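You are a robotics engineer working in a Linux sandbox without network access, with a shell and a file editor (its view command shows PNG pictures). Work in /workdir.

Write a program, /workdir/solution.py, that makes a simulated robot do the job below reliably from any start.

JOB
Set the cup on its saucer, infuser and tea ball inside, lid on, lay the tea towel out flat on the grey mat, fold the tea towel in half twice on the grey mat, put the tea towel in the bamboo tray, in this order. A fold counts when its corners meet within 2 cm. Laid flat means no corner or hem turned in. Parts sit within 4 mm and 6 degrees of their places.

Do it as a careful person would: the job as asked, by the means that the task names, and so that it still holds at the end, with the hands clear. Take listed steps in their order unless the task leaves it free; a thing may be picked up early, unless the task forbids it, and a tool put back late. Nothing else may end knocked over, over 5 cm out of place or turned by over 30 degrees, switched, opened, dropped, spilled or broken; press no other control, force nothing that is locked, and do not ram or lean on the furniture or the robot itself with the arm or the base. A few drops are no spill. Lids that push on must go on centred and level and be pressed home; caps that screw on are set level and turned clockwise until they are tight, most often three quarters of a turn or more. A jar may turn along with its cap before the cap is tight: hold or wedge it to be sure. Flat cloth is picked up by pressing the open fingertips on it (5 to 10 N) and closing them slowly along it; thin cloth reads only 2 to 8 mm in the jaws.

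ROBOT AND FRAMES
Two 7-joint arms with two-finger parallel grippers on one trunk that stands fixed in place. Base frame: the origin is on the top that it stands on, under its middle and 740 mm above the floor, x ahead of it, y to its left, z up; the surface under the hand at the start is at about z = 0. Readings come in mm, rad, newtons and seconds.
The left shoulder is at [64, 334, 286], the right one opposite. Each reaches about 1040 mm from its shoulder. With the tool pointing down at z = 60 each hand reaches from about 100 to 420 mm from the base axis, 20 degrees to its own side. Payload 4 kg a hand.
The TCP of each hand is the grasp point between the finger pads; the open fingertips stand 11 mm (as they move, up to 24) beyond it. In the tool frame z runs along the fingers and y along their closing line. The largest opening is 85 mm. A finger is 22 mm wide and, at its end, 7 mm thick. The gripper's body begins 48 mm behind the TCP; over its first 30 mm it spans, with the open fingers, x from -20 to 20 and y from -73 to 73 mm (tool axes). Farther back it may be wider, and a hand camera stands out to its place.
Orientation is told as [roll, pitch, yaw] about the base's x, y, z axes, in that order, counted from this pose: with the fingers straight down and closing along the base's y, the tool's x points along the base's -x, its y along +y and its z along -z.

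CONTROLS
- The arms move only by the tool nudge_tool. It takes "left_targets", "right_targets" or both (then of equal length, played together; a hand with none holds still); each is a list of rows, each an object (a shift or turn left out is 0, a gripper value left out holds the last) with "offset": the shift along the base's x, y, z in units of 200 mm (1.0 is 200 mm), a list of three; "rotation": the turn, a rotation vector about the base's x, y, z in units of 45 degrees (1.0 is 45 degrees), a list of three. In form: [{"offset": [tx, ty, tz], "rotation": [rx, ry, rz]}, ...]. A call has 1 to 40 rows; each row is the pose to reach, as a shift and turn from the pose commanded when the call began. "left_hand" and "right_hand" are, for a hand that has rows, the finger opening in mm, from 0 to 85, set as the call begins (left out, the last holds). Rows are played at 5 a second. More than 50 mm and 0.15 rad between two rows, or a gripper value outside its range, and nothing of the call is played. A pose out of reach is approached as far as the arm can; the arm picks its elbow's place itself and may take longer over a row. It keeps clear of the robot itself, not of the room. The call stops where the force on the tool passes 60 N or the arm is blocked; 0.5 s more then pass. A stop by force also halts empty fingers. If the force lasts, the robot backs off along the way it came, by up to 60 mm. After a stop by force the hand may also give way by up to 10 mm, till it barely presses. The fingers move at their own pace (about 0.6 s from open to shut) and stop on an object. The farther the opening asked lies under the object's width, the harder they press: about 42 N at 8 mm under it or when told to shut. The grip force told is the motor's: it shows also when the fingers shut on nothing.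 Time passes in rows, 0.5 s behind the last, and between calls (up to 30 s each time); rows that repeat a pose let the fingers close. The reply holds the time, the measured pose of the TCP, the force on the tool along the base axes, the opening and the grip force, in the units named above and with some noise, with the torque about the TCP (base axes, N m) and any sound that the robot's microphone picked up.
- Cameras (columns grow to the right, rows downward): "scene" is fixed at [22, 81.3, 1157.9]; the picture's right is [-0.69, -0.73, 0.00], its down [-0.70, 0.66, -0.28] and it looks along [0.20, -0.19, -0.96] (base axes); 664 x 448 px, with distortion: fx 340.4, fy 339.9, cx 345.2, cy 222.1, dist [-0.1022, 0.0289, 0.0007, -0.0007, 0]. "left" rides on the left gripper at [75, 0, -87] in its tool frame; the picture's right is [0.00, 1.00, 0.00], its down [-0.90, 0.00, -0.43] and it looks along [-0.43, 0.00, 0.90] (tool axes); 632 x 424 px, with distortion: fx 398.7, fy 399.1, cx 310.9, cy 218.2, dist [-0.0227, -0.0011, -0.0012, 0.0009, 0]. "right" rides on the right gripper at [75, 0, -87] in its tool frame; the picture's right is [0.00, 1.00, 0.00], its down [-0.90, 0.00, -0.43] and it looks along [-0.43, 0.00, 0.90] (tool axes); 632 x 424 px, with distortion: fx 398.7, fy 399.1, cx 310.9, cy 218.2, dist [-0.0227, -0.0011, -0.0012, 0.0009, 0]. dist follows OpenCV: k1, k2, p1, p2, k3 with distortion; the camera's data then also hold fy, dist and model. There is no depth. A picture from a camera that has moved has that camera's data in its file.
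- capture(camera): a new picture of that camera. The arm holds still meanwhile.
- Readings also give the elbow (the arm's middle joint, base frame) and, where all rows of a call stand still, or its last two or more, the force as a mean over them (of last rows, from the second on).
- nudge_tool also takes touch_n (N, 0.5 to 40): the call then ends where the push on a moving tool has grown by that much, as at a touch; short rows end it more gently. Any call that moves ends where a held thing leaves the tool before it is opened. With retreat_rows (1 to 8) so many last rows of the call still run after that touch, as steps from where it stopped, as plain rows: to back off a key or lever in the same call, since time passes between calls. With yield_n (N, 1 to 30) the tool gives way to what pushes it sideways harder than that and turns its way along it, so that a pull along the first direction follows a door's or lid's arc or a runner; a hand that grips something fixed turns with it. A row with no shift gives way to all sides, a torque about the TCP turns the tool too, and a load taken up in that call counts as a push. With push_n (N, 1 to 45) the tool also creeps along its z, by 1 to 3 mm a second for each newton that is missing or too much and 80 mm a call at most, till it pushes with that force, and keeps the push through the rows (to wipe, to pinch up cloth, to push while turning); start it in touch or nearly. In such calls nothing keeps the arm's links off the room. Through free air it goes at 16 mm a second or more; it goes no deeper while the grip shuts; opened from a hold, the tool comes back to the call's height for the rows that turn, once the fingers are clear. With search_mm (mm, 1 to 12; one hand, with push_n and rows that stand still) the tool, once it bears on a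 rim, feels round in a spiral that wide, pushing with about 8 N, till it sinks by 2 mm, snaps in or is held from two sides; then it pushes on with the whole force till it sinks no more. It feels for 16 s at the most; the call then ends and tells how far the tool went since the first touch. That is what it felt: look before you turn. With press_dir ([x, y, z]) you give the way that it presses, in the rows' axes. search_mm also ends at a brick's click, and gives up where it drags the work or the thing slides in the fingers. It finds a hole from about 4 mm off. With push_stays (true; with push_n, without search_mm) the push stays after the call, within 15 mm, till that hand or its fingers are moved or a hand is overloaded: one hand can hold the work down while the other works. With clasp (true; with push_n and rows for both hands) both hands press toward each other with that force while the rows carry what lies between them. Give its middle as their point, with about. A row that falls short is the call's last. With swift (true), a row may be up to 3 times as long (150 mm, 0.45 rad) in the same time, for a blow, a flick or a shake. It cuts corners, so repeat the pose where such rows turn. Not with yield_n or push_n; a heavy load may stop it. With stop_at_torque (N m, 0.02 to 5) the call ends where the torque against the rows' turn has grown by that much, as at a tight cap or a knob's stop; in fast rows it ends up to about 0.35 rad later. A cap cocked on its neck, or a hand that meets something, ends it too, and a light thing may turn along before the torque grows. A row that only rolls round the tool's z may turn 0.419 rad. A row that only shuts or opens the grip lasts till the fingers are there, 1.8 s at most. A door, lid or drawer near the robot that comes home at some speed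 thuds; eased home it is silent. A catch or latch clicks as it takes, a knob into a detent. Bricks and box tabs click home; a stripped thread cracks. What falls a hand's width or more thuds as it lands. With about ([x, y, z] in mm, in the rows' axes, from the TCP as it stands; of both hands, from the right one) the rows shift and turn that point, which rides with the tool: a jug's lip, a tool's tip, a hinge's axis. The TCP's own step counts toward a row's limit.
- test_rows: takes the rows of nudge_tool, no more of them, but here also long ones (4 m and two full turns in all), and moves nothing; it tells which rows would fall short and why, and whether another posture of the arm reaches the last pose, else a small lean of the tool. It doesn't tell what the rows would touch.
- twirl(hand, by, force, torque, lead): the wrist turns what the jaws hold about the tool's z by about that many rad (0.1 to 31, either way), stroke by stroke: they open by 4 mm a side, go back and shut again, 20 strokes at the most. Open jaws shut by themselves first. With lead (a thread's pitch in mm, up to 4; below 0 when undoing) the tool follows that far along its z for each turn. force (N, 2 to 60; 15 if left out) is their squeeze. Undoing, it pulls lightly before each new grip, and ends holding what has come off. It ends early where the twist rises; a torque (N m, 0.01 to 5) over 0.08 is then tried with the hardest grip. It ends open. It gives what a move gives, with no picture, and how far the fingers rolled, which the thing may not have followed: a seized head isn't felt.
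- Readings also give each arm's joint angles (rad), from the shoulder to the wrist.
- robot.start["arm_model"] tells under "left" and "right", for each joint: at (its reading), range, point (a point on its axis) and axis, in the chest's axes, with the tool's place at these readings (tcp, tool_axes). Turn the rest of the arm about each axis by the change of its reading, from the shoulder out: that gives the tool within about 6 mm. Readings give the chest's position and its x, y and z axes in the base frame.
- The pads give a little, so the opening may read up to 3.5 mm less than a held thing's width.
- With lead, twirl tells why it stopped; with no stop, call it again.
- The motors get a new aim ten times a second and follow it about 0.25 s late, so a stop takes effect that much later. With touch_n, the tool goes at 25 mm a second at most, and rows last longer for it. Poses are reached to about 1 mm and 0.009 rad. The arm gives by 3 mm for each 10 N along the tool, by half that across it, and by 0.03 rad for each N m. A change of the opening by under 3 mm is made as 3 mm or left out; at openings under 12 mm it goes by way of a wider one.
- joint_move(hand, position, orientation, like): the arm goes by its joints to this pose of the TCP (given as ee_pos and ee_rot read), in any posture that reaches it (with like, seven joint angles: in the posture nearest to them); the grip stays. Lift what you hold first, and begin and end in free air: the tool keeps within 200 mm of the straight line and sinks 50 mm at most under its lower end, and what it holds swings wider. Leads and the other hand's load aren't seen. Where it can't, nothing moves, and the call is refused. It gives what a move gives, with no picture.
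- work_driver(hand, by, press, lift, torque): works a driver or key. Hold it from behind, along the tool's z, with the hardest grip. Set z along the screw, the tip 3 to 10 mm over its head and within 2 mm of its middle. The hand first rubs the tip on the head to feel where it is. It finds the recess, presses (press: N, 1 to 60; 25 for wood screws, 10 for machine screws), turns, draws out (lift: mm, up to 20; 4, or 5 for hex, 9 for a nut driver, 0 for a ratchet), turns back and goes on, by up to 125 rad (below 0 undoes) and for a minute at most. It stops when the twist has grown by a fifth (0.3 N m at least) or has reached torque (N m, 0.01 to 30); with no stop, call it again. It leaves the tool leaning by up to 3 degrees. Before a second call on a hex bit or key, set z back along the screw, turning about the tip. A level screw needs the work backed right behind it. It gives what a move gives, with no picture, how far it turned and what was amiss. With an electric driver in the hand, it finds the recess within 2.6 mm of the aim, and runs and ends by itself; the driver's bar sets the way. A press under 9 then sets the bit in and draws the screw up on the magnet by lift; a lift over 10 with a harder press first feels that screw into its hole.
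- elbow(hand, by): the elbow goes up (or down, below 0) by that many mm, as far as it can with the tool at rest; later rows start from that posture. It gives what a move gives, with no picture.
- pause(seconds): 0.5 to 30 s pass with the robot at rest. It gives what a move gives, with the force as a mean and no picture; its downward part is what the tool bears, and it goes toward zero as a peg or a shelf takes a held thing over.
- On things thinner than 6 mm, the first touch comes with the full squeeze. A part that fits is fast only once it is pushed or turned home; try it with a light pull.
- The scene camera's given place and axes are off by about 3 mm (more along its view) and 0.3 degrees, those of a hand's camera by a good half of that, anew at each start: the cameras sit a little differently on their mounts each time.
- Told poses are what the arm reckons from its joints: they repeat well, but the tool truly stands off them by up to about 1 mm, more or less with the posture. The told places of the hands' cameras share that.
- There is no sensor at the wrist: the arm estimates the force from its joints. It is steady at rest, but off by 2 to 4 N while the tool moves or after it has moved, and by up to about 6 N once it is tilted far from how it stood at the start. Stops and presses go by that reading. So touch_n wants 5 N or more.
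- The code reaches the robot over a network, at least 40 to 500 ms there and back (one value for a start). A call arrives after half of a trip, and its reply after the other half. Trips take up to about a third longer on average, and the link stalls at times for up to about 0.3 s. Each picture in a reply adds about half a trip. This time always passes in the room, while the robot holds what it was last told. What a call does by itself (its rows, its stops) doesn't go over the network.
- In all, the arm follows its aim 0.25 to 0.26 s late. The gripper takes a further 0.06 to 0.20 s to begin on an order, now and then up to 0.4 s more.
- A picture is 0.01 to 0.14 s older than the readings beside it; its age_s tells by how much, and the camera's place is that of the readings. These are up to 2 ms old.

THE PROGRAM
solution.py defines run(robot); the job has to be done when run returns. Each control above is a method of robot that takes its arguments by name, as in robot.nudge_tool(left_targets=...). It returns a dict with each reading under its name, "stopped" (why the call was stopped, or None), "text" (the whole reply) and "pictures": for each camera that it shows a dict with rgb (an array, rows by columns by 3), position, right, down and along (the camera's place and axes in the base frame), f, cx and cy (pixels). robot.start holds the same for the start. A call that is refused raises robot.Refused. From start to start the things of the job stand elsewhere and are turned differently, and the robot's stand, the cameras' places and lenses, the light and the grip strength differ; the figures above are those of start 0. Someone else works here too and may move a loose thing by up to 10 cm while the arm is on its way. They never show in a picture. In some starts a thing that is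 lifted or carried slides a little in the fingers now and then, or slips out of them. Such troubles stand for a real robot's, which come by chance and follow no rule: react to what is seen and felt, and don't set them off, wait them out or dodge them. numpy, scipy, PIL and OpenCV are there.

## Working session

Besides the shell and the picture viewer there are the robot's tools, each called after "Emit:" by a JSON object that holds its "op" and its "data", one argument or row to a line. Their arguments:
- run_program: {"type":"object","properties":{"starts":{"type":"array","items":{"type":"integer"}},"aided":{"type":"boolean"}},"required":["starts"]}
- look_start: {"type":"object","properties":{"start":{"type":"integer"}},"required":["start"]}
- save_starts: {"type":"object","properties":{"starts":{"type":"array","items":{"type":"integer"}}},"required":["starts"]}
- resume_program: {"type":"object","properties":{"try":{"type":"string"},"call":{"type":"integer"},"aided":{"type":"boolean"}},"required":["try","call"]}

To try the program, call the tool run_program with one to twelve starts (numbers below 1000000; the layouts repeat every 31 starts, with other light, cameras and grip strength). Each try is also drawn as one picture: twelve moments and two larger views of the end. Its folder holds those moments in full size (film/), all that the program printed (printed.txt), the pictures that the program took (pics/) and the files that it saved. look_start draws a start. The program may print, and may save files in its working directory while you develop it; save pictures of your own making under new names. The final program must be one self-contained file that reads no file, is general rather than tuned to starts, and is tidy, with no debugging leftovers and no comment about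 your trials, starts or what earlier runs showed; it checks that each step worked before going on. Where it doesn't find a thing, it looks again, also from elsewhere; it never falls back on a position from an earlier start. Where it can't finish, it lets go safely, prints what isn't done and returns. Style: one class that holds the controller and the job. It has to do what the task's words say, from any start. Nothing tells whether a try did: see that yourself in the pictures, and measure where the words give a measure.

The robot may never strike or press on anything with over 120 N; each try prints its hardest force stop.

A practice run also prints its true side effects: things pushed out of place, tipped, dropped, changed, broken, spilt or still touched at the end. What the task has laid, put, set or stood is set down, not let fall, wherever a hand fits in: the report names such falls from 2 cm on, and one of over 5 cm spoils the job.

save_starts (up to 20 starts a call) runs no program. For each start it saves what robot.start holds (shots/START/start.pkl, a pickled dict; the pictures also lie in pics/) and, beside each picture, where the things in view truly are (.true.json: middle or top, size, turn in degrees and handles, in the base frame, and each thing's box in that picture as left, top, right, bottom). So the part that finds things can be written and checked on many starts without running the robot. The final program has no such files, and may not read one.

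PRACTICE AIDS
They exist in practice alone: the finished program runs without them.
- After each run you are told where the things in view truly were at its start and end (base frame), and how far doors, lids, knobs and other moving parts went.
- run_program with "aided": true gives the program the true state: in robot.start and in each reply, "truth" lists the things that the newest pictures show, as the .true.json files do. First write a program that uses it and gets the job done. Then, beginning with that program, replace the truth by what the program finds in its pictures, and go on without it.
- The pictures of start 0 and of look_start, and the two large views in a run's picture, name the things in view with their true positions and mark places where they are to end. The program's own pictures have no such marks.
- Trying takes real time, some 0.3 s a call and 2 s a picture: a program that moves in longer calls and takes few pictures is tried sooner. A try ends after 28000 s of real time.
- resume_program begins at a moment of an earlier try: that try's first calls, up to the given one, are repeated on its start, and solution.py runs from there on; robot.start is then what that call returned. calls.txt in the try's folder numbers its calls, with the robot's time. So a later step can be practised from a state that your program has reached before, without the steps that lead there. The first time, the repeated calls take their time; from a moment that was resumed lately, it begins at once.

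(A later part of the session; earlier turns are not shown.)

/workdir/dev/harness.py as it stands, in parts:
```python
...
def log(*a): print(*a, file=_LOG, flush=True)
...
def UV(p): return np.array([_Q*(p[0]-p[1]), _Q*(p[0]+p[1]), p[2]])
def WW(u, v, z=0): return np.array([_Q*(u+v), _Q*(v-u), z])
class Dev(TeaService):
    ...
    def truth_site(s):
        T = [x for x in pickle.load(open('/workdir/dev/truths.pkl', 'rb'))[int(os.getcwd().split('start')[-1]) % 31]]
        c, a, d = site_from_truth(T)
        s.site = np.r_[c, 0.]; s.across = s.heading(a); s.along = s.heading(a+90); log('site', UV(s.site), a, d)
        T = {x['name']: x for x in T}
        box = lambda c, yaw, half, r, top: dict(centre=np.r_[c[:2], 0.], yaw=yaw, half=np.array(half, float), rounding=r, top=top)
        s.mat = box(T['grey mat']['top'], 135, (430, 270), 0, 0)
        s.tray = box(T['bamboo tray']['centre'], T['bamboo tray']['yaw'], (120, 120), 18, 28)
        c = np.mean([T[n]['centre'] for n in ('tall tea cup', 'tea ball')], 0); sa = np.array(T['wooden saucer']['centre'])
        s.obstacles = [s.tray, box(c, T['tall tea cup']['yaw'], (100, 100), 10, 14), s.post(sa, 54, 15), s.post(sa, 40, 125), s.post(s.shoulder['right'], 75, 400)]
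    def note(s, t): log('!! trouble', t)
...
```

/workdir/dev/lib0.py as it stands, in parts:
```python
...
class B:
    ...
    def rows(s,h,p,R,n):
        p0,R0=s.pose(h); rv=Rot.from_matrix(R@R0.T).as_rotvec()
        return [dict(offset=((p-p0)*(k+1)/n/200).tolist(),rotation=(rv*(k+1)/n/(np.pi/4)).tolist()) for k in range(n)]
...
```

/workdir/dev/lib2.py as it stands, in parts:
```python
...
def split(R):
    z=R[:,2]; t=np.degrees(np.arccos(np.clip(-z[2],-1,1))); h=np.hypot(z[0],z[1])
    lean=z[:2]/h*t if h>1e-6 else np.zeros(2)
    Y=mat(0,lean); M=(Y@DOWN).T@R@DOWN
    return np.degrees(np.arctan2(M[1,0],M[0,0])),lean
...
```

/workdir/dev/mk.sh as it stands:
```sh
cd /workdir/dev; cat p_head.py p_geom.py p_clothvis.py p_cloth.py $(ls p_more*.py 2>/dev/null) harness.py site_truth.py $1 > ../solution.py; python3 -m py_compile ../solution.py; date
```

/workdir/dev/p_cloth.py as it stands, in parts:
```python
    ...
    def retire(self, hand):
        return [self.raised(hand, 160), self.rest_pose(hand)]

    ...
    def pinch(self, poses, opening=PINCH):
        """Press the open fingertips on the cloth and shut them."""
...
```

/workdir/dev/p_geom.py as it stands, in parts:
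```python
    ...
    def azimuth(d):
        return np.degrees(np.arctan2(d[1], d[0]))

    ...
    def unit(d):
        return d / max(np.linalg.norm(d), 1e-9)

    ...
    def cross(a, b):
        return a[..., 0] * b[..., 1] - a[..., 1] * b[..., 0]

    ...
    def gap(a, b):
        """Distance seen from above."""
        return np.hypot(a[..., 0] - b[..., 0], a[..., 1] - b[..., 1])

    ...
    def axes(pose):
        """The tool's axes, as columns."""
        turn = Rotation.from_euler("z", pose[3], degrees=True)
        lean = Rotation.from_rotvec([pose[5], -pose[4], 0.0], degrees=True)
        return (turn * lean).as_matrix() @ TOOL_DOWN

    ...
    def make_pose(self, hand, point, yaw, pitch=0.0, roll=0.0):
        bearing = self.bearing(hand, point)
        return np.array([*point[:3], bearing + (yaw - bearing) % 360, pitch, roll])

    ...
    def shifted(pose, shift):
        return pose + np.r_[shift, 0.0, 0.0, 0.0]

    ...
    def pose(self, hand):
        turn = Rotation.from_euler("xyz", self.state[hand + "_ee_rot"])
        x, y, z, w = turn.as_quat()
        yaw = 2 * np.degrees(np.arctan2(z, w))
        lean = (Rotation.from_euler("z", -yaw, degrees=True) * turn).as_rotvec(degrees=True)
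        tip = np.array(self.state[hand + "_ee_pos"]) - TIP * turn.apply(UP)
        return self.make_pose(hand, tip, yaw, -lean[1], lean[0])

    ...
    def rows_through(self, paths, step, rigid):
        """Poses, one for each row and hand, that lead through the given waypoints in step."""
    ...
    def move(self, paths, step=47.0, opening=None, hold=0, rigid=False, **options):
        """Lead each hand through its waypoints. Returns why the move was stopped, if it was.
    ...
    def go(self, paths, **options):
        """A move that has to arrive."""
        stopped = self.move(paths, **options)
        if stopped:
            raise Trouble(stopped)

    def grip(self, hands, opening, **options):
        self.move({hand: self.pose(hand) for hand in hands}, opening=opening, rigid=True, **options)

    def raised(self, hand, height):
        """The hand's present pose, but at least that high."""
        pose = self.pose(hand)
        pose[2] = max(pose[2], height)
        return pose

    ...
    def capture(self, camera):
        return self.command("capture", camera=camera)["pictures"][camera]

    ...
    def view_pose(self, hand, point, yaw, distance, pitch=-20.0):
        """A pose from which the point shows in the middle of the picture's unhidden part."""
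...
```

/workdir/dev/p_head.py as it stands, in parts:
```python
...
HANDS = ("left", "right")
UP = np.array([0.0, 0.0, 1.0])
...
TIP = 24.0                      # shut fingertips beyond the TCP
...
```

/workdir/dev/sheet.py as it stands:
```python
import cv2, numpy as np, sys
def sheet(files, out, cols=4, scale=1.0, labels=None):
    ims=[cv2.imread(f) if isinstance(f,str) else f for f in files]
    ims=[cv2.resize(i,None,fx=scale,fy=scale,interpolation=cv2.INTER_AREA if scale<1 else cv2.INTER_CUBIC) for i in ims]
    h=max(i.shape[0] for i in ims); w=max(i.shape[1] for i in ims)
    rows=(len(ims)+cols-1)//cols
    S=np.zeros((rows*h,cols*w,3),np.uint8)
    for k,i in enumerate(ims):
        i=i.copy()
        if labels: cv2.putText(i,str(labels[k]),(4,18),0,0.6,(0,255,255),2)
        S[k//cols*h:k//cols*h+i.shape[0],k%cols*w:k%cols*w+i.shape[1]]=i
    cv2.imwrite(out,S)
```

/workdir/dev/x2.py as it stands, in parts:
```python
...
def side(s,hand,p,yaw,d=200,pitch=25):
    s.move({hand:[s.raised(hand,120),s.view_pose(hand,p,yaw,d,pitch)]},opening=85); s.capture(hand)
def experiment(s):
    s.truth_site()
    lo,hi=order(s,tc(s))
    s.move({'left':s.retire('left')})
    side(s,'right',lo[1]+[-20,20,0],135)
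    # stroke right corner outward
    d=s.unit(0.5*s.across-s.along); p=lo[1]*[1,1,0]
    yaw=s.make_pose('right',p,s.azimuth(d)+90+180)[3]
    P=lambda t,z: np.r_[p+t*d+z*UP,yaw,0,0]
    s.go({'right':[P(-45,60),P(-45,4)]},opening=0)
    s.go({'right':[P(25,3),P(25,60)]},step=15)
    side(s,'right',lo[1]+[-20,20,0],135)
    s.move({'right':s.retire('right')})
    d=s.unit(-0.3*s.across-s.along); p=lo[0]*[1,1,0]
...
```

Emit:
{"op": "resume_program", "data": {
  "try": "009_start1",
  "call": 45,
  "aided": true
}}

```text
start 1: the program ran to its end; ended at 149 s after 11 calls; force stops 0; side effects: none; picture: runs/010_start1/film.png
truly, at the start (base frame, mm): wooden saucer middle [117.0, -133.0, 8.0], turned -60.0 degrees; tall tea cup middle [160.0, 39.0, 39.0], turned 42.0 degrees; tea infuser middle [99.0, 108.0, 29.0], turned 42.0 degrees; tea ball middle [170.0, 171.0, 16.0], turned 42.0 degrees; tea cup lid middle [231.0, 103.0, 19.0], turned 42.0 degrees; tea towel middle [531.0, -667.0, 18.0], its own corners [[549.0, -780.0, 1.0], [497.0, -696.0, 3.0], [507.0, -511.0, 1.0], [498.0, -713.0, 6.0]], 20% lying open; grey mat top [300.0, -223.0, 0.0], turned 135.0 degrees; towel basket top [629.0, -344.0, 4.0], turned 134.0 degrees; bamboo tray middle [629.0, -344.0, 14.0], turned 134.0 degrees
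truly, at the end (base frame, mm): wooden saucer middle [117.0, -133.0, 8.0], turned -60.0 degrees; tall tea cup middle [160.0, 39.0, 39.0], turned 42.0 degrees; tea infuser middle [99.0, 108.0, 29.0], turned 42.0 degrees; tea ball middle [170.0, 171.0, 16.0], turned 42.0 degrees; tea cup lid middle [231.0, 103.0, 19.0], turned 42.0 degrees; tea towel middle [350.0, -206.0, 2.0], its own corners [[119.0, -225.0, 12.0], [328.0, -432.0, 5.0], [577.0, -184.0, 4.0], [371.0, 20.0, 1.0]], 98% lying open; grey mat top [300.0, -223.0, 0.0], turned 135.0 degrees; towel basket top [629.0, -344.0, 4.0], turned 134.0 degrees; black tray middle [164.0, 103.0, 7.0], turned 132.0 degrees; bamboo tray middle [629.0, -344.0, 14.0], turned 134.0 degrees; yellow t-shirt middle [-137.0, 87.0, 32.0], its own corners (two of the hem, then the upper outer ends) [[-76.0, 35.0, 1.0], [-134.0, 80.0, 1.0], [-101.0, 191.0, 1.0], [-152.0, -6.0, 1.0]], the middle of its top edge [-179.0, 163.0, 5.0], 20% lying open
EXC ", line 746, in run
    try: experiment(s)
         ~~~~~~~~~~^^^
  File "solution.py", line 793, in experiment
    s.go({'left':[P(20,3),P(20,60)]},step=15)
    ~~~~^^^^^^^^^^^^^^^^^^^^^^^^^^^^^^^^^^^^^
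  File "solution.py", line 202, in go
    raise Trouble(stopped)
<run_path>.Trouble: fell short
```

```bash
cd /workdir/dev; cat > last.sh <<'E'
cd /workdir/dev; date; d=$(ls -d ../runs/* | tail -1); echo $d; grep -E "${1:-.}" $d/log.txt | cut -c1-${4:-130}; python3 - $d ${2:-4} ${3:-0.7} <<'P'
import sys,glob
from sheet import sheet
fs=[f for f in sorted(glob.glob(sys.argv[1]+'/pics/*.png')) if '/000_' not in f and 'scene' not in f]
sheet(fs,'/workdir/dev/o.png',int(sys.argv[2]),float(sys.argv[3]),[f.split('/')[-1][:-4] for f in fs])
P
E
bash last.sh "cap|seen|Err|FELL|real"
```

```text
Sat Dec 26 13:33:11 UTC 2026
../runs/010_start1
#1 cap scene [[245, -64, 17], [535, -66, 13], [538, 278, 4], [248, 276, 1]] 0.95 17.0
#4 cap right [[245, -64, 17], [535, -66, 13], [538, 278, 4], [248, 276, 1]] 0.95 17.0
#8 cap right [[245, -64, 17], [537, -74, 5], [538, 278, 4], [248, 276, 1]] 0.96 17.0
   FELL SHORT {'left': array([238.9, -82.8,  60. ])} {'left': [1.536, 0.876, 0.103, 1.417, -0.101, 0.853, -0.611]}
real 42
```

View /workdir/dev/o.png

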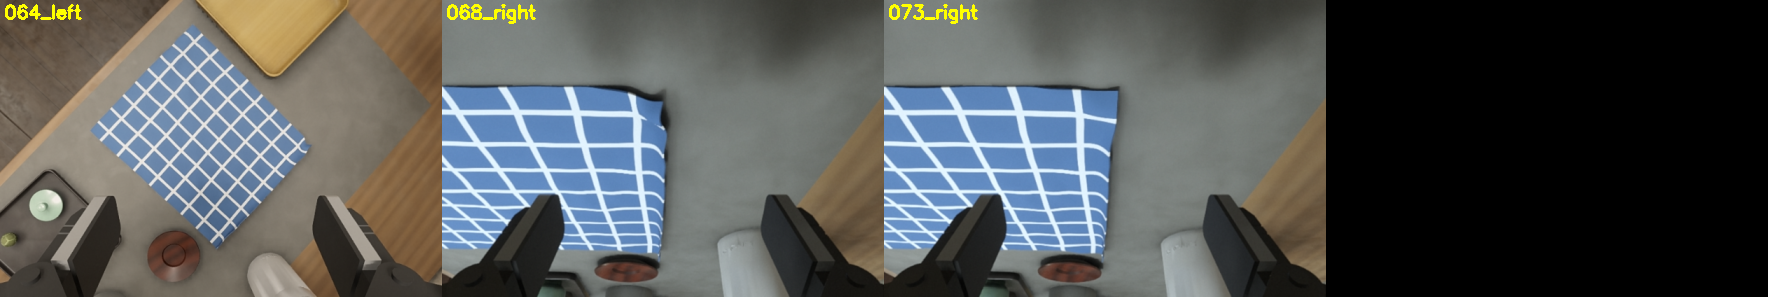

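```bash
cd /workdir/dev; python3 - <<'E'
s=open('x2.py').read()
s=s.replace("    side(s,'right',lo[1]+[-20,20,0],135)\n","")
s=s.replace("[P(20,3),P(20,60)]","[P(12,3),P(8,25),P(-30,60)]")
open('x2.py','w').write(s)
E
bash mk.sh x2.py
```

```text
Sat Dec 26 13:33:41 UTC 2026
```

Emit:
{"op": "resume_program", "data": {
  "try": "009_start1",
  "call": 45,
  "aided": true
}}

```text
start 1: the program ran to its end; ended at 180 s after 30 calls; force stops 0; side effects: none; picture: runs/011_start1/film.png
truly, at the start (base frame, mm): wooden saucer middle [117.0, -133.0, 8.0], turned -60.0 degrees; tall tea cup middle [160.0, 39.0, 39.0], turned 42.0 degrees; tea infuser middle [99.0, 108.0, 29.0], turned 42.0 degrees; tea ball middle [170.0, 171.0, 16.0], turned 42.0 degrees; tea cup lid middle [231.0, 103.0, 19.0], turned 42.0 degrees; tea towel middle [531.0, -667.0, 18.0], its own corners [[549.0, -780.0, 1.0], [497.0, -696.0, 3.0], [507.0, -511.0, 1.0], [498.0, -713.0, 6.0]], 20% lying open; grey mat top [300.0, -223.0, 0.0], turned 135.0 degrees; towel basket top [629.0, -344.0, 4.0], turned 134.0 degrees; bamboo tray middle [629.0, -344.0, 14.0], turned 134.0 degrees
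truly, at the end (base frame, mm): wooden saucer middle [117.0, -133.0, 8.0], turned -60.0 degrees; tall tea cup middle [160.0, 39.0, 39.0], turned 42.0 degrees; tea infuser middle [99.0, 108.0, 29.0], turned 42.0 degrees; tea ball middle [170.0, 171.0, 16.0], turned 42.0 degrees; tea cup lid middle [231.0, 103.0, 19.0], turned 42.0 degrees; tea towel middle [417.0, -153.0, 3.0], its own corners [[363.0, 4.0, 3.0], [559.0, -200.0, 21.0], [585.0, -184.0, 4.0], [367.0, 9.0, 1.0]], 51% lying open; grey mat top [300.0, -223.0, 0.0], turned 135.0 degrees; towel basket top [629.0, -344.0, 4.0], turned 134.0 degrees; bamboo tray middle [629.0, -344.0, 14.0], turned 134.0 degrees
```

```bash
cd /workdir/dev; bash last.sh "cap|seen|Err|FELL|real|w[0-9]\."
```

```text
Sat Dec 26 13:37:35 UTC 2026
../runs/011_start1
#1 cap scene [[245, -64, 17], [535, -66, 13], [538, 278, 4], [248, 276, 1]] 0.95 17.0
#3 t=131.6  R[514.7 -26.    3.2] tw172 [0. 0.] w0.0 F[0 1 1] E[460. -68. 644.]
#4 t=134.3  R[546.7 -88.1  61.2] tw186 [-0.  0.] w0.0 F[ 0  0 -1] E[ 422. -146.  678.]
#5 t=136.8  R[718.6 -32.2 299.7] tw180 [1. 0.] w0.0 F[ 1  0 -1] E[ 431. -145.  674.]
#6 t=140.2  L[257.9 -20.4   4.4] tw213 [0. 0.] w0.0 F[-1  0  0]
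#7 t=143.0  L[252.9 -34.1  59.1] tw215 [0. 0.] w0.0 F[ 0  0 -1]
#9 cap left [[244, -74, 13], [537, -74, 5], [538, 278, 4], [248, 276, 1]] 0.98 14.0
   seen 1 whole True area 0.956 [([539, 279], 0.82), ([246, 277], 0.96), ([241, -78], 0.77), ([535, -76], 0.85)]
#10 cap scene [[244, -74, 13], [537, -74, 5], [538, 278, 4], [248, 276, 1]] 0.98 14.0
#13 t=153.7  L[260.1 -60.1   5.4] tw217 [-1.  0.] w1.9 F[ 0 -1 10]
#15 t=161.4  R[524.2 -55.    1.5] tw152 [-0. -0.] w6.7 F[1 1 8] E[475. -95. 643.]
#16 cap scene [[247, -61, 10], [536, -58, 1], [544, 267, 4], [252, 268, 1]] 0.95 16.0
#17 t=166.7  L[266.3 210.4  44.8] tw188 [-1.  0.] w1.6 F[ 0 -1  1] R[528.8 208.8  41.4] tw123 [-0.  0.] w2.9 F[ 1 -1 -1] E[421.  3
#18 cap left [[255, 211, 49], [537, 203, 35], [544, 268, 4], [252, 267, 1]] 0.52 55.0
#19 cap right [[255, 211, 49], [536, 202, 35], [544, 268, 4], [252, 267, 1]] 0.52 55.0
#20 t=169.5  L[266.3 247.7   8.5] tw184 [-1.  0.] w1.6 F[ 0 -1  2] R[530.5 247.6   8.1] tw120 [-0. -0.] w2.9 F[-1 -1  0] E[431.  6
#21 cap left [[254, 248, 12], [539, 240, 4], [544, 284, 4], [253, 266, 1]] 0.51 20.0
#22 cap right [[254, 248, 12], [539, 240, 4], [544, 284, 4], [253, 266, 1]] 0.51 20.0
#24 cap left [[254, 260, 3], [537, 254, 21], [544, 284, 4], [253, 266, 1]] 0.51 21.0
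#25 cap right [[254, 260, 3], [537, 254, 21], [544, 284, 4], [253, 266, 1]] 0.51 21.0
#27 cap left [[254, 260, 3], [537, 254, 21], [544, 284, 4], [253, 266, 1]] 0.51 21.0
#28 cap right [[254, 260, 3], [537, 254, 21], [544, 284, 4], [253, 266, 1]] 0.51 21.0
#30 cap left [[254, 260, 3], [537, 254, 21], [544, 284, 4], [253, 266, 1]] 0.51 21.0
   seen 2 whole True area 0.484 [([545, 286], 0.49), ([251, 267], 0.55)]
real 184
```

View /workdir/dev/o.png

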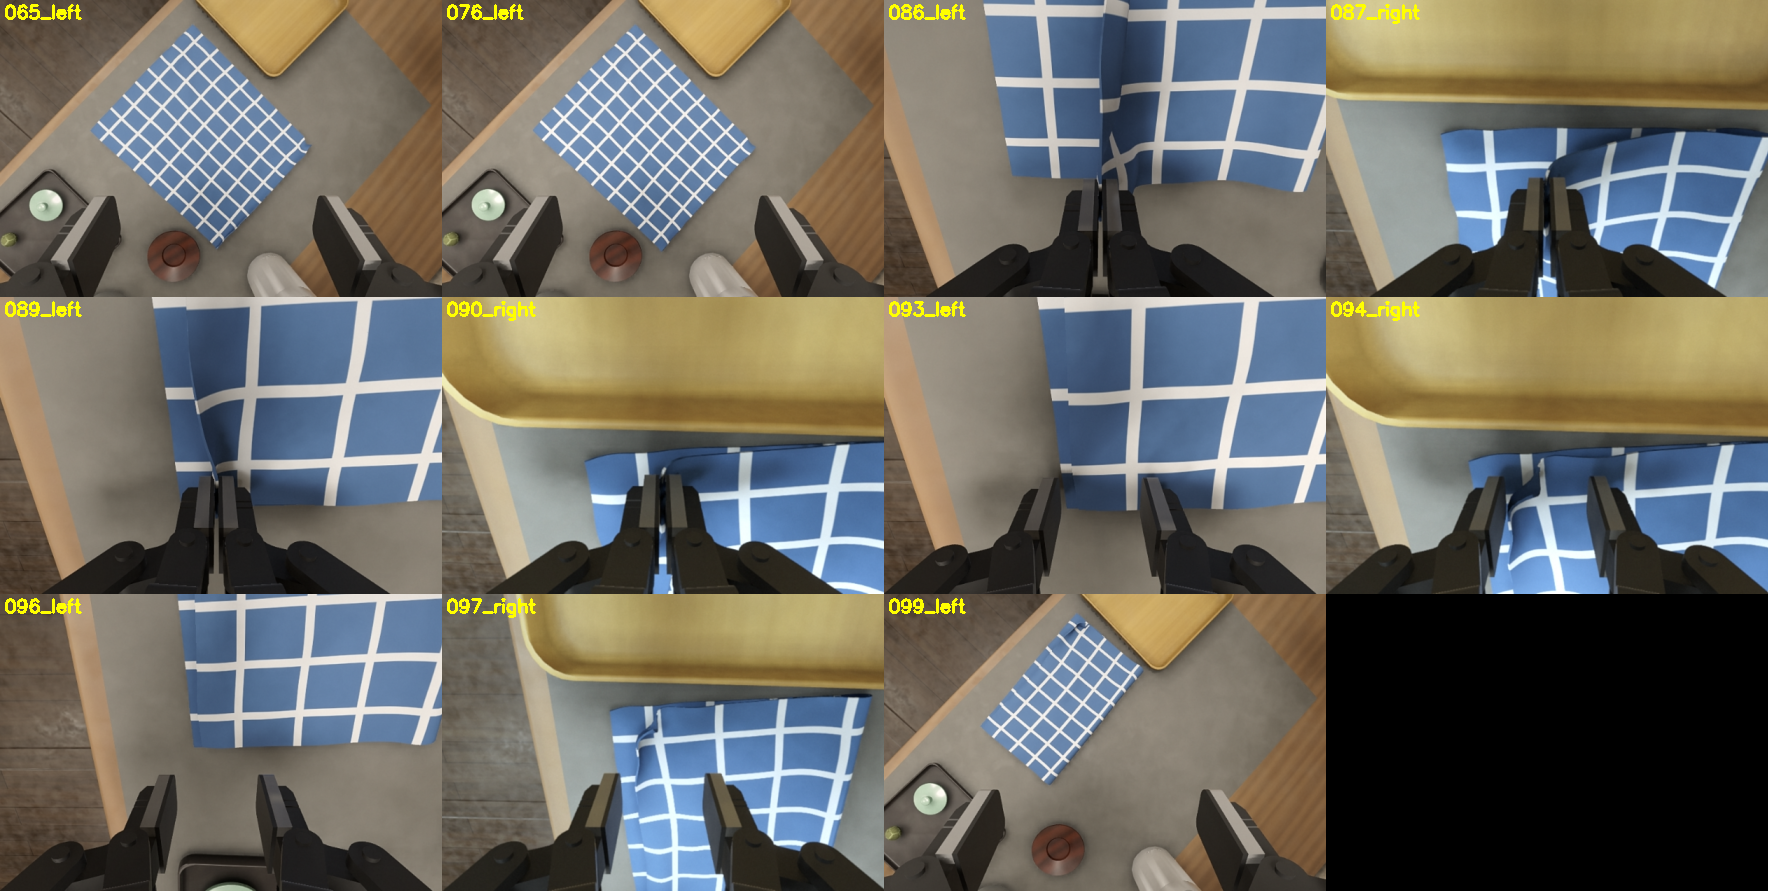

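```bash
cd /workdir/dev; tail -1 ../runs/011_start1/calls.txt; cat > xlib.py <<'E'
def tc(s):
    s.capture('scene'); return np.array(s.things['tea towel']['own_corners'],float)
def close(s,hand,p,yaw,d=260,pitch=-10):
    s.move({hand:[s.raised(hand,120),s.view_pose(hand,p,yaw,d,pitch)]},opening=85); s.capture(hand)
def stroke(s,hand,p,d,z,yaw,a=-35,b=15):
    p=p*[1,1,0]; yaw=s.make_pose(hand,p,yaw)[3]
    P=lambda t,z: np.r_[p+t*d+z*UP,yaw,0,0]
    s.go({hand:[P(a,60),P(a,z)]},opening=0)
    s.go({hand:[P(b,z),P(b,50)]},step=12)
E
cat > x3.py <<'E'
def experiment(s):
    s.truth_site(); U,V=s.across,s.along
    c=tc(s)
    s.move({'left':s.retire('left')})
    stroke(s,'right',c[1],V,6,135,-30,25)
    close(s,'right',WW(450,190),135,330)
    c=tc(s)
    poses={'left':s.make_pose('left',WW(253+17,265-16,3),225,15),'right':s.make_pose('right',WW(250+17,98+18),225,0)}
    s.pinch(poses,36); tc(s)
    st={h:s.pose(h) for h in HANDS}
    def at(h,du,z): q=st[h].copy(); q[:3]=q[:3]*[1,1,0]+du*U+z*UP; return q
    s.go({h:[at(h,0,12),at(h,-45,12)] for h in HANDS},step=20); c=tc(s)
    e=UV(c[2])[0]-18-270; m=(e-45)/2; R=(e+45)/2
    s.go({h:[at(h,m-R*np.cos(a),12+.92*R*np.sin(a)) for a in np.radians([25,50,75,100,125,150])] for h in HANDS},step=30)
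    s.capture('left'); s.capture('right')
    s.go({h:[at(h,e,14)] for h in HANDS},step=15)
    s.grip(HANDS,36)
    s.holding=set(); s.move({h:s.shifted(s.pose(h),70*UP) for h in HANDS}); s.capture('left'); s.capture('right')
    s.move({'left':s.retire('left')})
    close(s,'right',WW(430,190),135,330)
E
cat xlib.py x3.py > xx.py; bash mk.sh xx.py
```

```text
75 179.6 s capture
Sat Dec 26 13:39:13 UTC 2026
```

Emit:
{"op": "resume_program", "data": {
  "try": "011_start1",
  "call": 75,
  "aided": true
}}

```text
start 1: the program ran to its end; ended at 225 s after 26 calls; force stops 0; side effects: none; picture: runs/012_start1/film.png
truly, at the start (base frame, mm): wooden saucer middle [117.0, -133.0, 8.0], turned -60.0 degrees; tall tea cup middle [160.0, 39.0, 39.0], turned 42.0 degrees; tea infuser middle [99.0, 108.0, 29.0], turned 42.0 degrees; tea ball middle [170.0, 171.0, 16.0], turned 42.0 degrees; tea cup lid middle [231.0, 103.0, 19.0], turned 42.0 degrees; tea towel middle [531.0, -667.0, 18.0], its own corners [[549.0, -780.0, 1.0], [497.0, -696.0, 3.0], [507.0, -511.0, 1.0], [498.0, -713.0, 6.0]], 20% lying open; grey mat top [300.0, -223.0, 0.0], turned 135.0 degrees; towel basket top [629.0, -344.0, 4.0], turned 134.0 degrees; bamboo tray middle [629.0, -344.0, 14.0], turned 134.0 degrees
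truly, at the end (base frame, mm): wooden saucer middle [117.0, -133.0, 8.0], turned -60.0 degrees; tall tea cup middle [160.0, 39.0, 39.0], turned 42.0 degrees; tea infuser middle [99.0, 108.0, 29.0], turned 42.0 degrees; tea ball middle [170.0, 171.0, 16.0], turned 42.0 degrees; tea cup lid middle [231.0, 103.0, 19.0], turned 42.0 degrees; tea towel middle [432.0, -177.0, 7.0], its own corners [[513.0, -145.0, 18.0], [527.0, -159.0, 3.0], [532.0, -156.0, 1.0], [518.0, -141.0, 18.0]], 22% lying open; grey mat top [300.0, -223.0, 0.0], turned 135.0 degrees; towel basket top [629.0, -344.0, 4.0], turned 134.0 degrees; bamboo tray middle [629.0, -344.0, 14.0], turned 134.0 degrees; black tray middle [164.0, 103.0, 7.0], turned 132.0 degrees
```

```bash
cd /workdir/dev; bash last.sh "cap|seen|Err|FELL|real|w[1-9]\.|Trouble" 4 0.7 150
```

```text
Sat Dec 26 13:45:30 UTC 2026
../runs/012_start1
#1 cap scene [[254, 260, 3], [537, 254, 21], [544, 284, 4], [253, 266, 1]] 0.51 21.0
#6 cap right [[254, 260, 3], [540, 276, 15], [542, 286, 4], [253, 266, 1]] 0.51 15.0
#7 cap scene [[254, 260, 3], [540, 276, 15], [542, 286, 4], [253, 266, 1]] 0.51 15.0
#10 t=201.1  L[270.3 248.6   4.5] tw273 [15.  0.] w3.5 F[0 0 8]
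#12 t=204.5  R[267.6 116.2   2. ] tw178 [-0.  0.] w7.7 F[ 0 -1 10] E[298.  38. 638.]
#13 cap scene [[269, 258, 3], [524, 267, 15], [527, 276, 3], [269, 264, 1]] 0.47 19.0
#14 t=206.9  L[225.5 248.8  11.4] tw273 [15. -0.] w3.2 F[ 0 -2  1] R[221.9 115.5   8.2] tw170 [-0.  0.] w7.7 F[ 1 -1 -2] E[266.  32. 642.]
#15 cap scene [[225, 259, 10], [488, 255, 15], [491, 264, 3], [226, 264, 7]] 0.47 26.0
#16 t=210.9  L[457.1 248.7  68.4] tw272 [15. -0.] w3.2 F[ 0 -1  0] R[455.1 116.4  68.8] tw210 [-0.  0.] w7.2 F[1 0 0] E[394. -49. 664.]
#17 cap left [[456, 258, 67], [485, 255, 15], [488, 264, 3], [457, 264, 65]] 0.22 87.0
#18 cap right [[456, 258, 67], [485, 255, 15], [488, 264, 3], [457, 264, 65]] 0.22 87.0
#19 t=213.8  L[474.2 248.4  15.7] tw272 [15. -0.] w3.5 F[-2  0  3] R[471.1 116.1  15.1] tw213 [0. 1.] w7.7 F[0 1 2] E[424.  -8. 634.]
#22 cap left [[465, 260, 18], [485, 260, 3], [486, 266, 1], [466, 267, 18]] 0.22 30.0
#23 cap right [[465, 260, 18], [485, 260, 3], [486, 266, 1], [466, 267, 18]] 0.22 30.0
#26 cap right [[465, 260, 18], [485, 260, 3], [486, 266, 1], [466, 267, 18]] 0.22 30.0
real 180
```

View /workdir/dev/o.png

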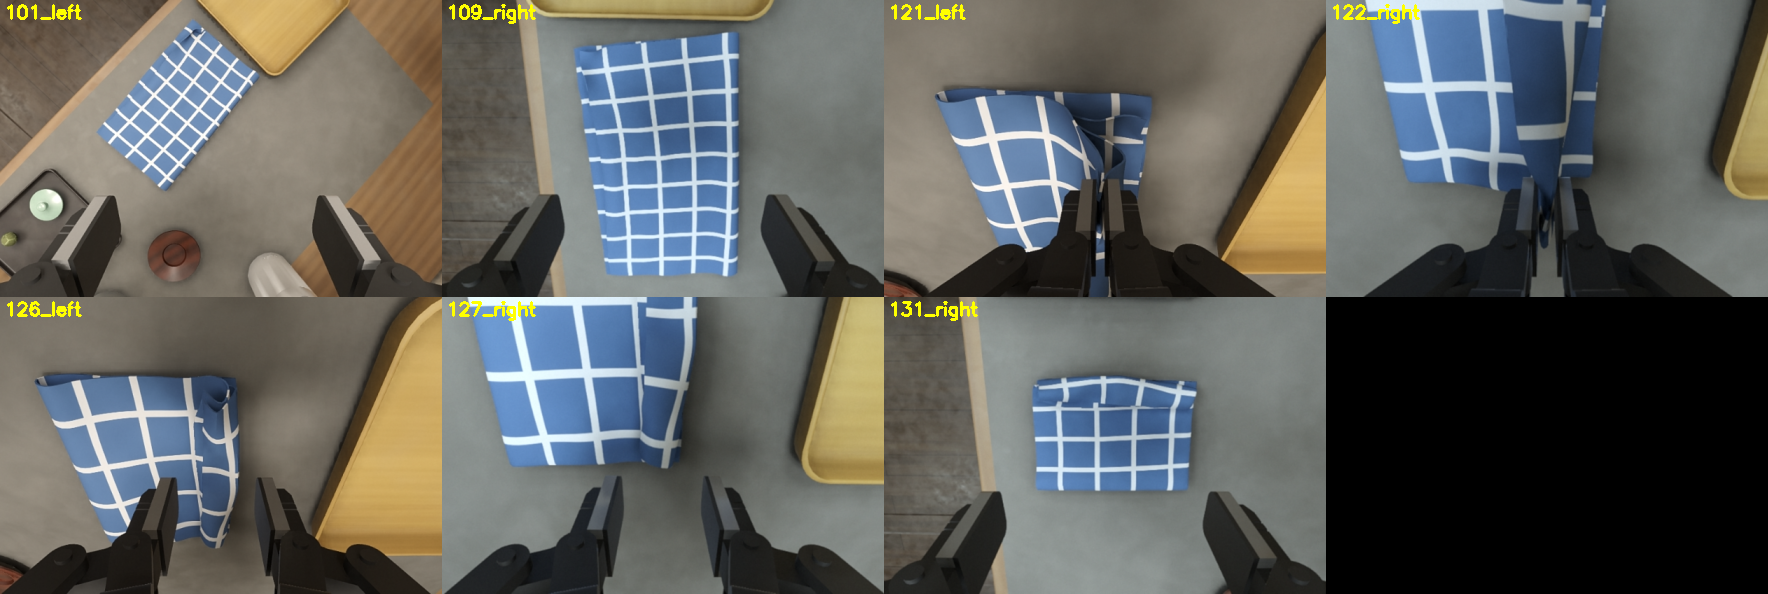

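```bash
cd /workdir/dev; cat > x3.py <<'E'
def experiment(s):
    s.truth_site(); U,V=s.across,s.along
    c=tc(s)*[1,1,0]; lo=c[:2]; hi=c[[3,2]]
    a=s.unit(lo[1]-lo[0]); n=np.cross(UP,a); W=36; IN=-1
    poses={h:s.make_pose(h,p+sg*17*a+IN*n,s.azimuth(n)+180) for h,p,sg in zip(HANDS,lo,(1,-1))}
    s.pinch(poses,W); s.capture('left'); s.capture('right')
    hi=(tc(s)*[1,1,0])[[3,2]]
    st={h:s.pose(h) for h in HANDS}
    def at(h,k,ang,z0=6):
        e=hi[k]+(1-2*k)*19*a-IN*n; q=st[h].copy(); p=q[:3]*[1,1,0]; R=s.gap(e,p)/2
        q[:3]=(p+e)/2+(p-e)/2*np.cos(np.radians(ang))+UP*(z0+.88*R*np.sin(np.radians(ang))); return q
    s.go({h:[at(h,k,g) for g in (20,45,70,95,120,145,165)] for k,h in enumerate(HANDS)},step=30)
    s.capture('left'); s.capture('right')
    s.go({h:[at(h,k,180,9)] for k,h in enumerate(HANDS)},step=15); tc(s)
    s.grip(HANDS,W)
    s.holding=set(); s.move({h:s.shifted(s.pose(h),60*UP) for h in HANDS}); s.capture('left'); s.capture('right')
    s.move({'left':s.retire('left')})
    close(s,'right',WW(390,190),135,350)
E
cat xlib.py x3.py > xx.py; bash mk.sh xx.py
```

```text
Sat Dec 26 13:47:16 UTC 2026
```

Emit:
{"op": "resume_program", "data": {
  "try": "011_start1",
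  "call": 55,
  "aided": true
}}

```text
start 1: the program ran to its end; ended at 151 s after 2 calls; force stops 0; side effects: none; picture: runs/013_start1/film.png
truly, at the start (base frame, mm): wooden saucer middle [117.0, -133.0, 8.0], turned -60.0 degrees; tall tea cup middle [160.0, 39.0, 39.0], turned 42.0 degrees; tea infuser middle [99.0, 108.0, 29.0], turned 42.0 degrees; tea ball middle [170.0, 171.0, 16.0], turned 42.0 degrees; tea cup lid middle [231.0, 103.0, 19.0], turned 42.0 degrees; tea towel middle [531.0, -667.0, 18.0], its own corners [[549.0, -780.0, 1.0], [497.0, -696.0, 3.0], [507.0, -511.0, 1.0], [498.0, -713.0, 6.0]], 20% lying open; grey mat top [300.0, -223.0, 0.0], turned 135.0 degrees; towel basket top [629.0, -344.0, 4.0], turned 134.0 degrees; bamboo tray middle [629.0, -344.0, 14.0], turned 134.0 degrees
truly, at the end (base frame, mm): wooden saucer middle [117.0, -133.0, 8.0], turned -60.0 degrees; tall tea cup middle [160.0, 39.0, 39.0], turned 42.0 degrees; tea infuser middle [99.0, 108.0, 29.0], turned 42.0 degrees; tea ball middle [170.0, 171.0, 16.0], turned 42.0 degrees; tea cup lid middle [231.0, 103.0, 19.0], turned 42.0 degrees; tea towel middle [350.0, -206.0, 2.0], its own corners [[120.0, -225.0, 13.0], [328.0, -432.0, 5.0], [577.0, -184.0, 4.0], [371.0, 20.0, 1.0]], 98% lying open; grey mat top [300.0, -223.0, 0.0], turned 135.0 degrees; towel basket top [629.0, -344.0, 4.0], turned 134.0 degrees; bamboo tray middle [629.0, -344.0, 14.0], turned 134.0 degrees; black tray middle [164.0, 103.0, 7.0], turned 132.0 degrees
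EXC xperiment
    s.pinch(poses,W); s.capture('left'); s.capture('right')
    ~~~~~~~^^^^^^^^^
  File "solution.py", line 468, in pinch
    self.go(paths, opening=opening)
    ~~~~~~~^^^^^^^^^^^^^^^^^^^^^^^^
  File "solution.py", line 202, in go
    raise Trouble(stopped)
<run_path>.Trouble: fell short
```

```bash
cd /workdir/dev; bash last.sh "cap|seen|Err|FELL|real|w[0-9]\.|Trouble" 4 0.7 150
```

```text
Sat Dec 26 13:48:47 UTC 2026
../runs/013_start1
#1 cap scene [[244, -74, 13], [537, -74, 5], [538, 278, 4], [248, 276, 1]] 0.98 14.0
   FELL SHORT {'left': array([261. , -75.2,   8. ]), 'right': array([520.4, -74.6,   8. ])} {'left': [1.667, 0.742, 0.456, 1.201, -0.293, 1.271, -1.97
    s.pinch(poses,W); s.capture('left'); s.capture('right')
    raise Trouble(stopped)
<run_path>.Trouble: fell short
real 7Traceback (most recent call last):
  File "<stdin>", line 4, in <module>
  File "/workdir/dev/sheet.py", line 5, in sheet
    h=max(i.shape[0] for i in ims); w=max(i.shape[1] for i in ims)
ValueError: max() iterable argument is empty
```

View /workdir/dev/o.png

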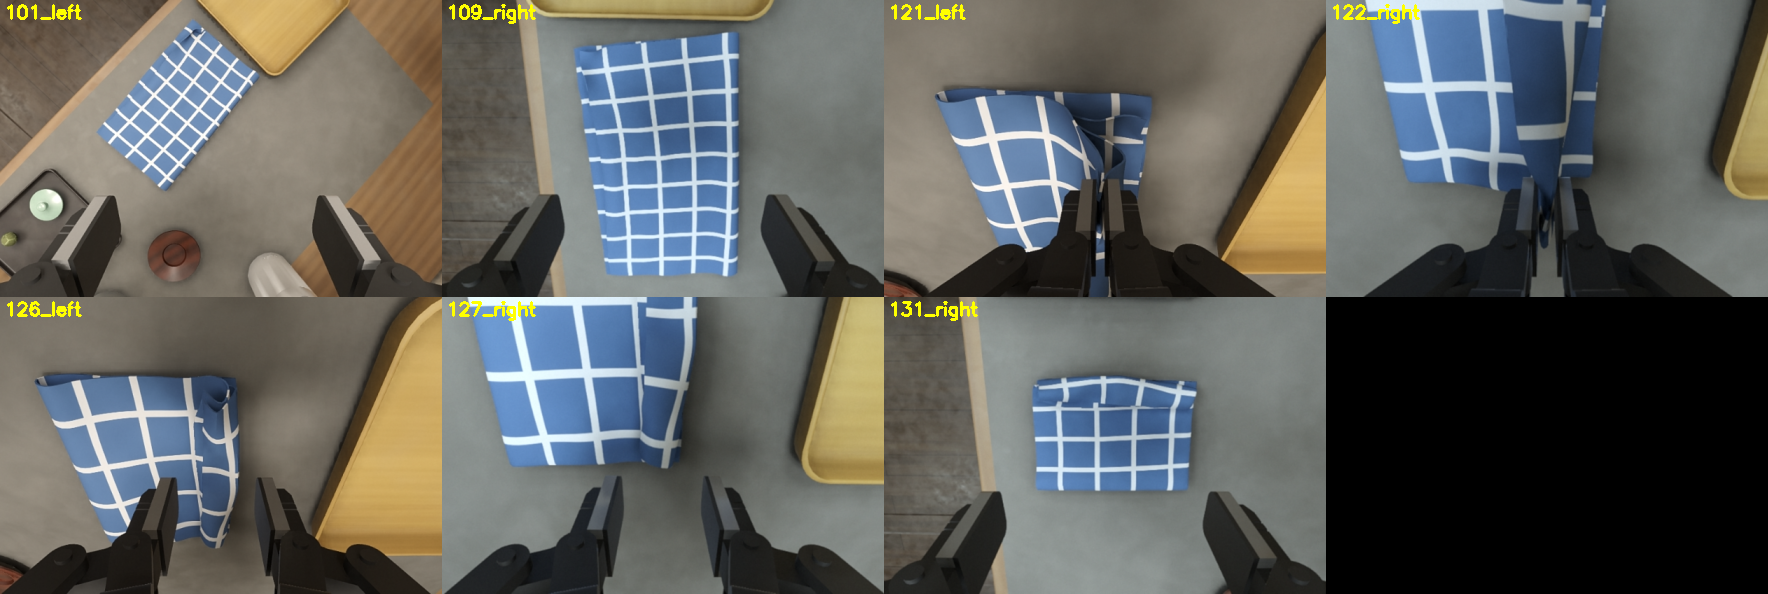

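```bash
cd /workdir/dev; cut -c1-200 ../runs/013_start1/log.txt | head -4; cat > x3.py <<'E'
def probe(s,hand,pose):
    p0=s.pose(hand); rows=s.rows_through({hand:pose},47,True)[hand]
    k=max(1,len(rows)//38+1); rows=rows[:1]+rows[:0:-k][::-1]
    F=[s.axes(p) for p in rows]; T=[p[:3]-TIP*f[:,2] for p,f in zip(rows,F)]
    t=[{"offset":((a-T[0])/200).tolist(),"rotation":(Rotation.from_matrix(f@F[0].T).as_rotvec(degrees=True)/45).tolist()} for a,f in zip(T[1:],F[1:])]
    return s.robot.test_rows(**{hand+'_targets':t})['text']
def experiment(s):
    s.truth_site(); s.move({'left':s.retire('left'),'right':s.make_pose('right',WW(520,-60,100),225)},opening=36)
    log(s.state['right_joint angles'])
    for yaw in (225,135,180):
      for z in (0,60,150):
        out=[]
        for v in (-30,-45,-60,-75,-90):
            t=probe(s,'left',[s.make_pose('left',WW(260,40,z+10),yaw),s.make_pose('left',WW(260,v,z),yaw)]); out.append('ok' if 'every row' in t else 'X')
            if out[-1]=='X': last=t
        log(yaw,z,out)
    log(last)
E
cat xlib.py x3.py > xx.py; bash mk.sh xx.py
```

```text
site [388.9 117.4   0. ] -45 11.2
#1 cap scene [[244, -74, 13], [537, -74, 5], [538, 278, 4], [248, 276, 1]] 0.98 14.0
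#2 t=150.6  L[265.9 -66.8 164.1] tw305 [-1.  0.] w35.5 F[0 0 1] R[520.2 -74.9 149.4] tw245 [0. 0.] w35.5 F[0 0 0] E[ 326. -186.  704.]
   FELL SHORT {'left': array([261. , -75.2,   8. ]), 'right': array([520.4, -74.6,   8. ])} {'left': [1.667, 0.742, 0.456, 1.201, -0.293, 1.271, -1.979], 'right': [-0.576, 0.124, -0.258, 2.231, 0.051,
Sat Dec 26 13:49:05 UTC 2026
```

Emit:
{"op": "resume_program", "data": {
  "try": "011_start1",
  "call": 55,
  "aided": true
}}

```text
start 1: the program ran to its end; ended at 169 s after 46 calls; force stops 0; side effects: none; picture: runs/014_start1/film.png
truly, at the start (base frame, mm): wooden saucer middle [117.0, -133.0, 8.0], turned -60.0 degrees; tall tea cup middle [160.0, 39.0, 39.0], turned 42.0 degrees; tea infuser middle [99.0, 108.0, 29.0], turned 42.0 degrees; tea ball middle [170.0, 171.0, 16.0], turned 42.0 degrees; tea cup lid middle [231.0, 103.0, 19.0], turned 42.0 degrees; tea towel middle [531.0, -667.0, 18.0], its own corners [[549.0, -780.0, 1.0], [497.0, -696.0, 3.0], [507.0, -511.0, 1.0], [498.0, -713.0, 6.0]], 20% lying open; grey mat top [300.0, -223.0, 0.0], turned 135.0 degrees; towel basket top [629.0, -344.0, 4.0], turned 134.0 degrees; bamboo tray middle [629.0, -344.0, 14.0], turned 134.0 degrees
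truly, at the end (base frame, mm): wooden saucer middle [117.0, -133.0, 8.0], turned -60.0 degrees; tall tea cup middle [160.0, 39.0, 39.0], turned 42.0 degrees; tea infuser middle [99.0, 108.0, 29.0], turned 42.0 degrees; tea ball middle [170.0, 171.0, 16.0], turned 42.0 degrees; tea cup lid middle [231.0, 103.0, 19.0], turned 42.0 degrees; tea towel middle [350.0, -206.0, 2.0], its own corners [[120.0, -225.0, 13.0], [328.0, -432.0, 5.0], [577.0, -184.0, 4.0], [371.0, 20.0, 1.0]], 98% lying open; grey mat top [300.0, -223.0, 0.0], turned 135.0 degrees; towel basket top [629.0, -344.0, 4.0], turned 134.0 degrees; bamboo tray middle [629.0, -344.0, 14.0], turned 134.0 degrees; black tray middle [164.0, 103.0, 7.0], turned 132.0 degrees
```

```bash
cd /workdir/dev; cut -c1-400 ../runs/014_start1/log.txt
```

```text
site [388.9 117.4   0. ] -45 11.2
#1 t=152.4  L[149.5 327.  300. ] tw180 [0. 0.] w35.5 F[-1  0  0] R[519.6 -60.2  99.9] tw242 [ 0. -0.] w35.5 F[ 0  1 -1] E[ 381. -170.  693.]
[-0.536, 0.262, -0.284, 2.295, 0.129, 0.602, 0.937]
225 0 ['ok', 'ok', 'ok', 'ok', 'X']
225 60 ['ok', 'ok', 'ok', 'ok', 'X']
225 150 ['ok', 'ok', 'ok', 'X', 'X']
135 0 ['ok', 'ok', 'ok', 'X', 'X']
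135 60 ['ok', 'ok', 'ok', 'X', 'X']
135 150 ['ok', 'ok', 'ok', 'X', 'X']
180 0 ['ok', 'ok', 'ok', 'ok', 'X']
180 60 ['ok', 'ok', 'ok', 'ok', 'X']
180 150 ['ok', 'ok', 'ok', 'ok', 'X']
left hand would fall short: row 11 (row 11: the arm would meet the other arm; short by 11.0 mm and 0.0 rad; no clear posture reaches the last pose from here; it does with the tool turned by [-0.192, 0.192, 0.0] rad about the base axes)
real 45
```

```bash
cd /workdir/dev; sed -i "s/s.post(s.shoulder\['right'\], 75, 400)/s.post(s.shoulder['right'], 82, 700)/" harness.py; cat > x3.py <<'E'
def experiment(s):
    s.truth_site(); U,V=s.across,s.along
    c=tc(s)*[1,1,0]; lo=c[:2]; hi=c[[3,2]]
    a=s.unit(lo[1]-lo[0]); n=np.cross(UP,a); W=36; IN=-1
    poses={h:s.make_pose(h,p+sg*17*a+IN*n,s.azimuth(n)+180) for h,p,sg in zip(HANDS,lo,(1,-1))}
    poses['left'][4]=12; poses['left'][2]=2
    s.pinch(poses,W); s.capture('left'); s.capture('right')
    hi=(tc(s)*[1,1,0])[[3,2]]
    st={h:s.pose(h) for h in HANDS}
    def at(h,k,ang,z0=6):
        e=hi[k]+(1-2*k)*19*a-IN*n; q=st[h].copy(); p=q[:3]*[1,1,0]; R=s.gap(e,p)/2
        q[:3]=(p+e)/2+(p-e)/2*np.cos(np.radians(ang))+UP*(z0+.88*R*np.sin(np.radians(ang))); return q
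    s.go({h:[at(h,k,g) for g in (20,45,70,95,120,145,165)] for k,h in enumerate(HANDS)},step=30)
    s.capture('left'); s.capture('right')
    s.go({h:[at(h,k,180,9)] for k,h in enumerate(HANDS)},step=15); tc(s)
    s.grip(HANDS,W)
    s.holding=set(); s.move({h:s.shifted(s.pose(h),60*UP) for h in HANDS}); s.capture('left'); s.capture('right')
    s.move({'left':s.retire('left')})
    close(s,'right',WW(390,190),135,350)
E
cat xlib.py x3.py > xx.py; bash mk.sh xx.py
```

```text
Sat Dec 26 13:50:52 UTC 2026
```

Emit:
{"op": "resume_program", "data": {
  "try": "011_start1",
  "call": 55,
  "aided": true
}}

```text
start 1: the program ran to its end; ended at 160 s after 6 calls; force stops 0; side effects: blue towel is still touched; picture: runs/015_start1/film.png
truly, at the start (base frame, mm): wooden saucer middle [117.0, -133.0, 8.0], turned -60.0 degrees; tall tea cup middle [160.0, 39.0, 39.0], turned 42.0 degrees; tea infuser middle [99.0, 108.0, 29.0], turned 42.0 degrees; tea ball middle [170.0, 171.0, 16.0], turned 42.0 degrees; tea cup lid middle [231.0, 103.0, 19.0], turned 42.0 degrees; tea towel middle [531.0, -667.0, 18.0], its own corners [[549.0, -780.0, 1.0], [497.0, -696.0, 3.0], [507.0, -511.0, 1.0], [498.0, -713.0, 6.0]], 20% lying open; grey mat top [300.0, -223.0, 0.0], turned 135.0 degrees; towel basket top [629.0, -344.0, 4.0], turned 134.0 degrees; bamboo tray middle [629.0, -344.0, 14.0], turned 134.0 degrees
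truly, at the end (base frame, mm): wooden saucer middle [117.0, -133.0, 8.0], turned -60.0 degrees; tall tea cup middle [160.0, 39.0, 39.0], turned 42.0 degrees; tea infuser middle [99.0, 108.0, 29.0], turned 42.0 degrees; tea ball middle [170.0, 171.0, 16.0], turned 42.0 degrees; tea cup lid middle [231.0, 103.0, 19.0], turned 42.0 degrees; tea towel middle [343.0, -208.0, 2.0], its own corners [[129.0, -243.0, 1.0], [319.0, -428.0, 0.0], [571.0, -192.0, 4.0], [368.0, 18.0, 1.0]], 97% lying open; grey mat top [300.0, -223.0, 0.0], turned 135.0 degrees; towel basket top [629.0, -344.0, 4.0], turned 134.0 degrees; bamboo tray middle [629.0, -344.0, 14.0], turned 134.0 degrees; black tray middle [164.0, 103.0, 7.0], turned 132.0 degrees; yellow t-shirt middle [-137.0, 87.0, 32.0], its own corners (two of the hem, then the upper outer ends) [[-76.0, 35.0, 1.0], [-134.0, 80.0, 1.0], [-101.0, 191.0, 1.0], [-152.0, -6.0, 1.0]], the middle of its top edge [-179.0, 163.0, 5.0], 20% lying open
EXC ,W); s.capture('left'); s.capture('right')
    ~~~~~~~^^^^^^^^^
  File "solution.py", line 473, in pinch
    self.check_hold()
    ~~~~~~~~~~~~~~~^^
  File "solution.py", line 477, in check_hold
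    raise Trouble("the towel is not in the fingers")
<run_path>.Trouble: the towel is not in the fingers
```

```bash
cd /workdir/dev; bash last.sh "cap|seen|Err|FELL|real|w[0-9]\.|Trouble" 4 0.7 150
```

```text
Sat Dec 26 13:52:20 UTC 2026
../runs/015_start1
#1 cap scene [[244, -74, 13], [537, -74, 5], [538, 278, 4], [248, 276, 1]] 0.98 14.0
#4 t=156.2  L[263.8 -76.8   2.6] tw308 [12.  1.] w2.4 F[ 2 -2  8]
#6 t=159.8  R[520.6 -75.    1.2] tw245 [-0.  0.] w0.0 F[-1  1  6] E[ 483. -115.  644.]
    s.pinch(poses,W); s.capture('left'); s.capture('right')
    raise Trouble("the towel is not in the fingers")
<run_path>.Trouble: the towel is not in the fingers
real 39Traceback (most recent call last):
  File "<stdin>", line 4, in <module>
  File "/workdir/dev/sheet.py", line 5, in sheet
    h=max(i.shape[0] for i in ims); w=max(i.shape[1] for i in ims)
ValueError: max() iterable argument is empty
```

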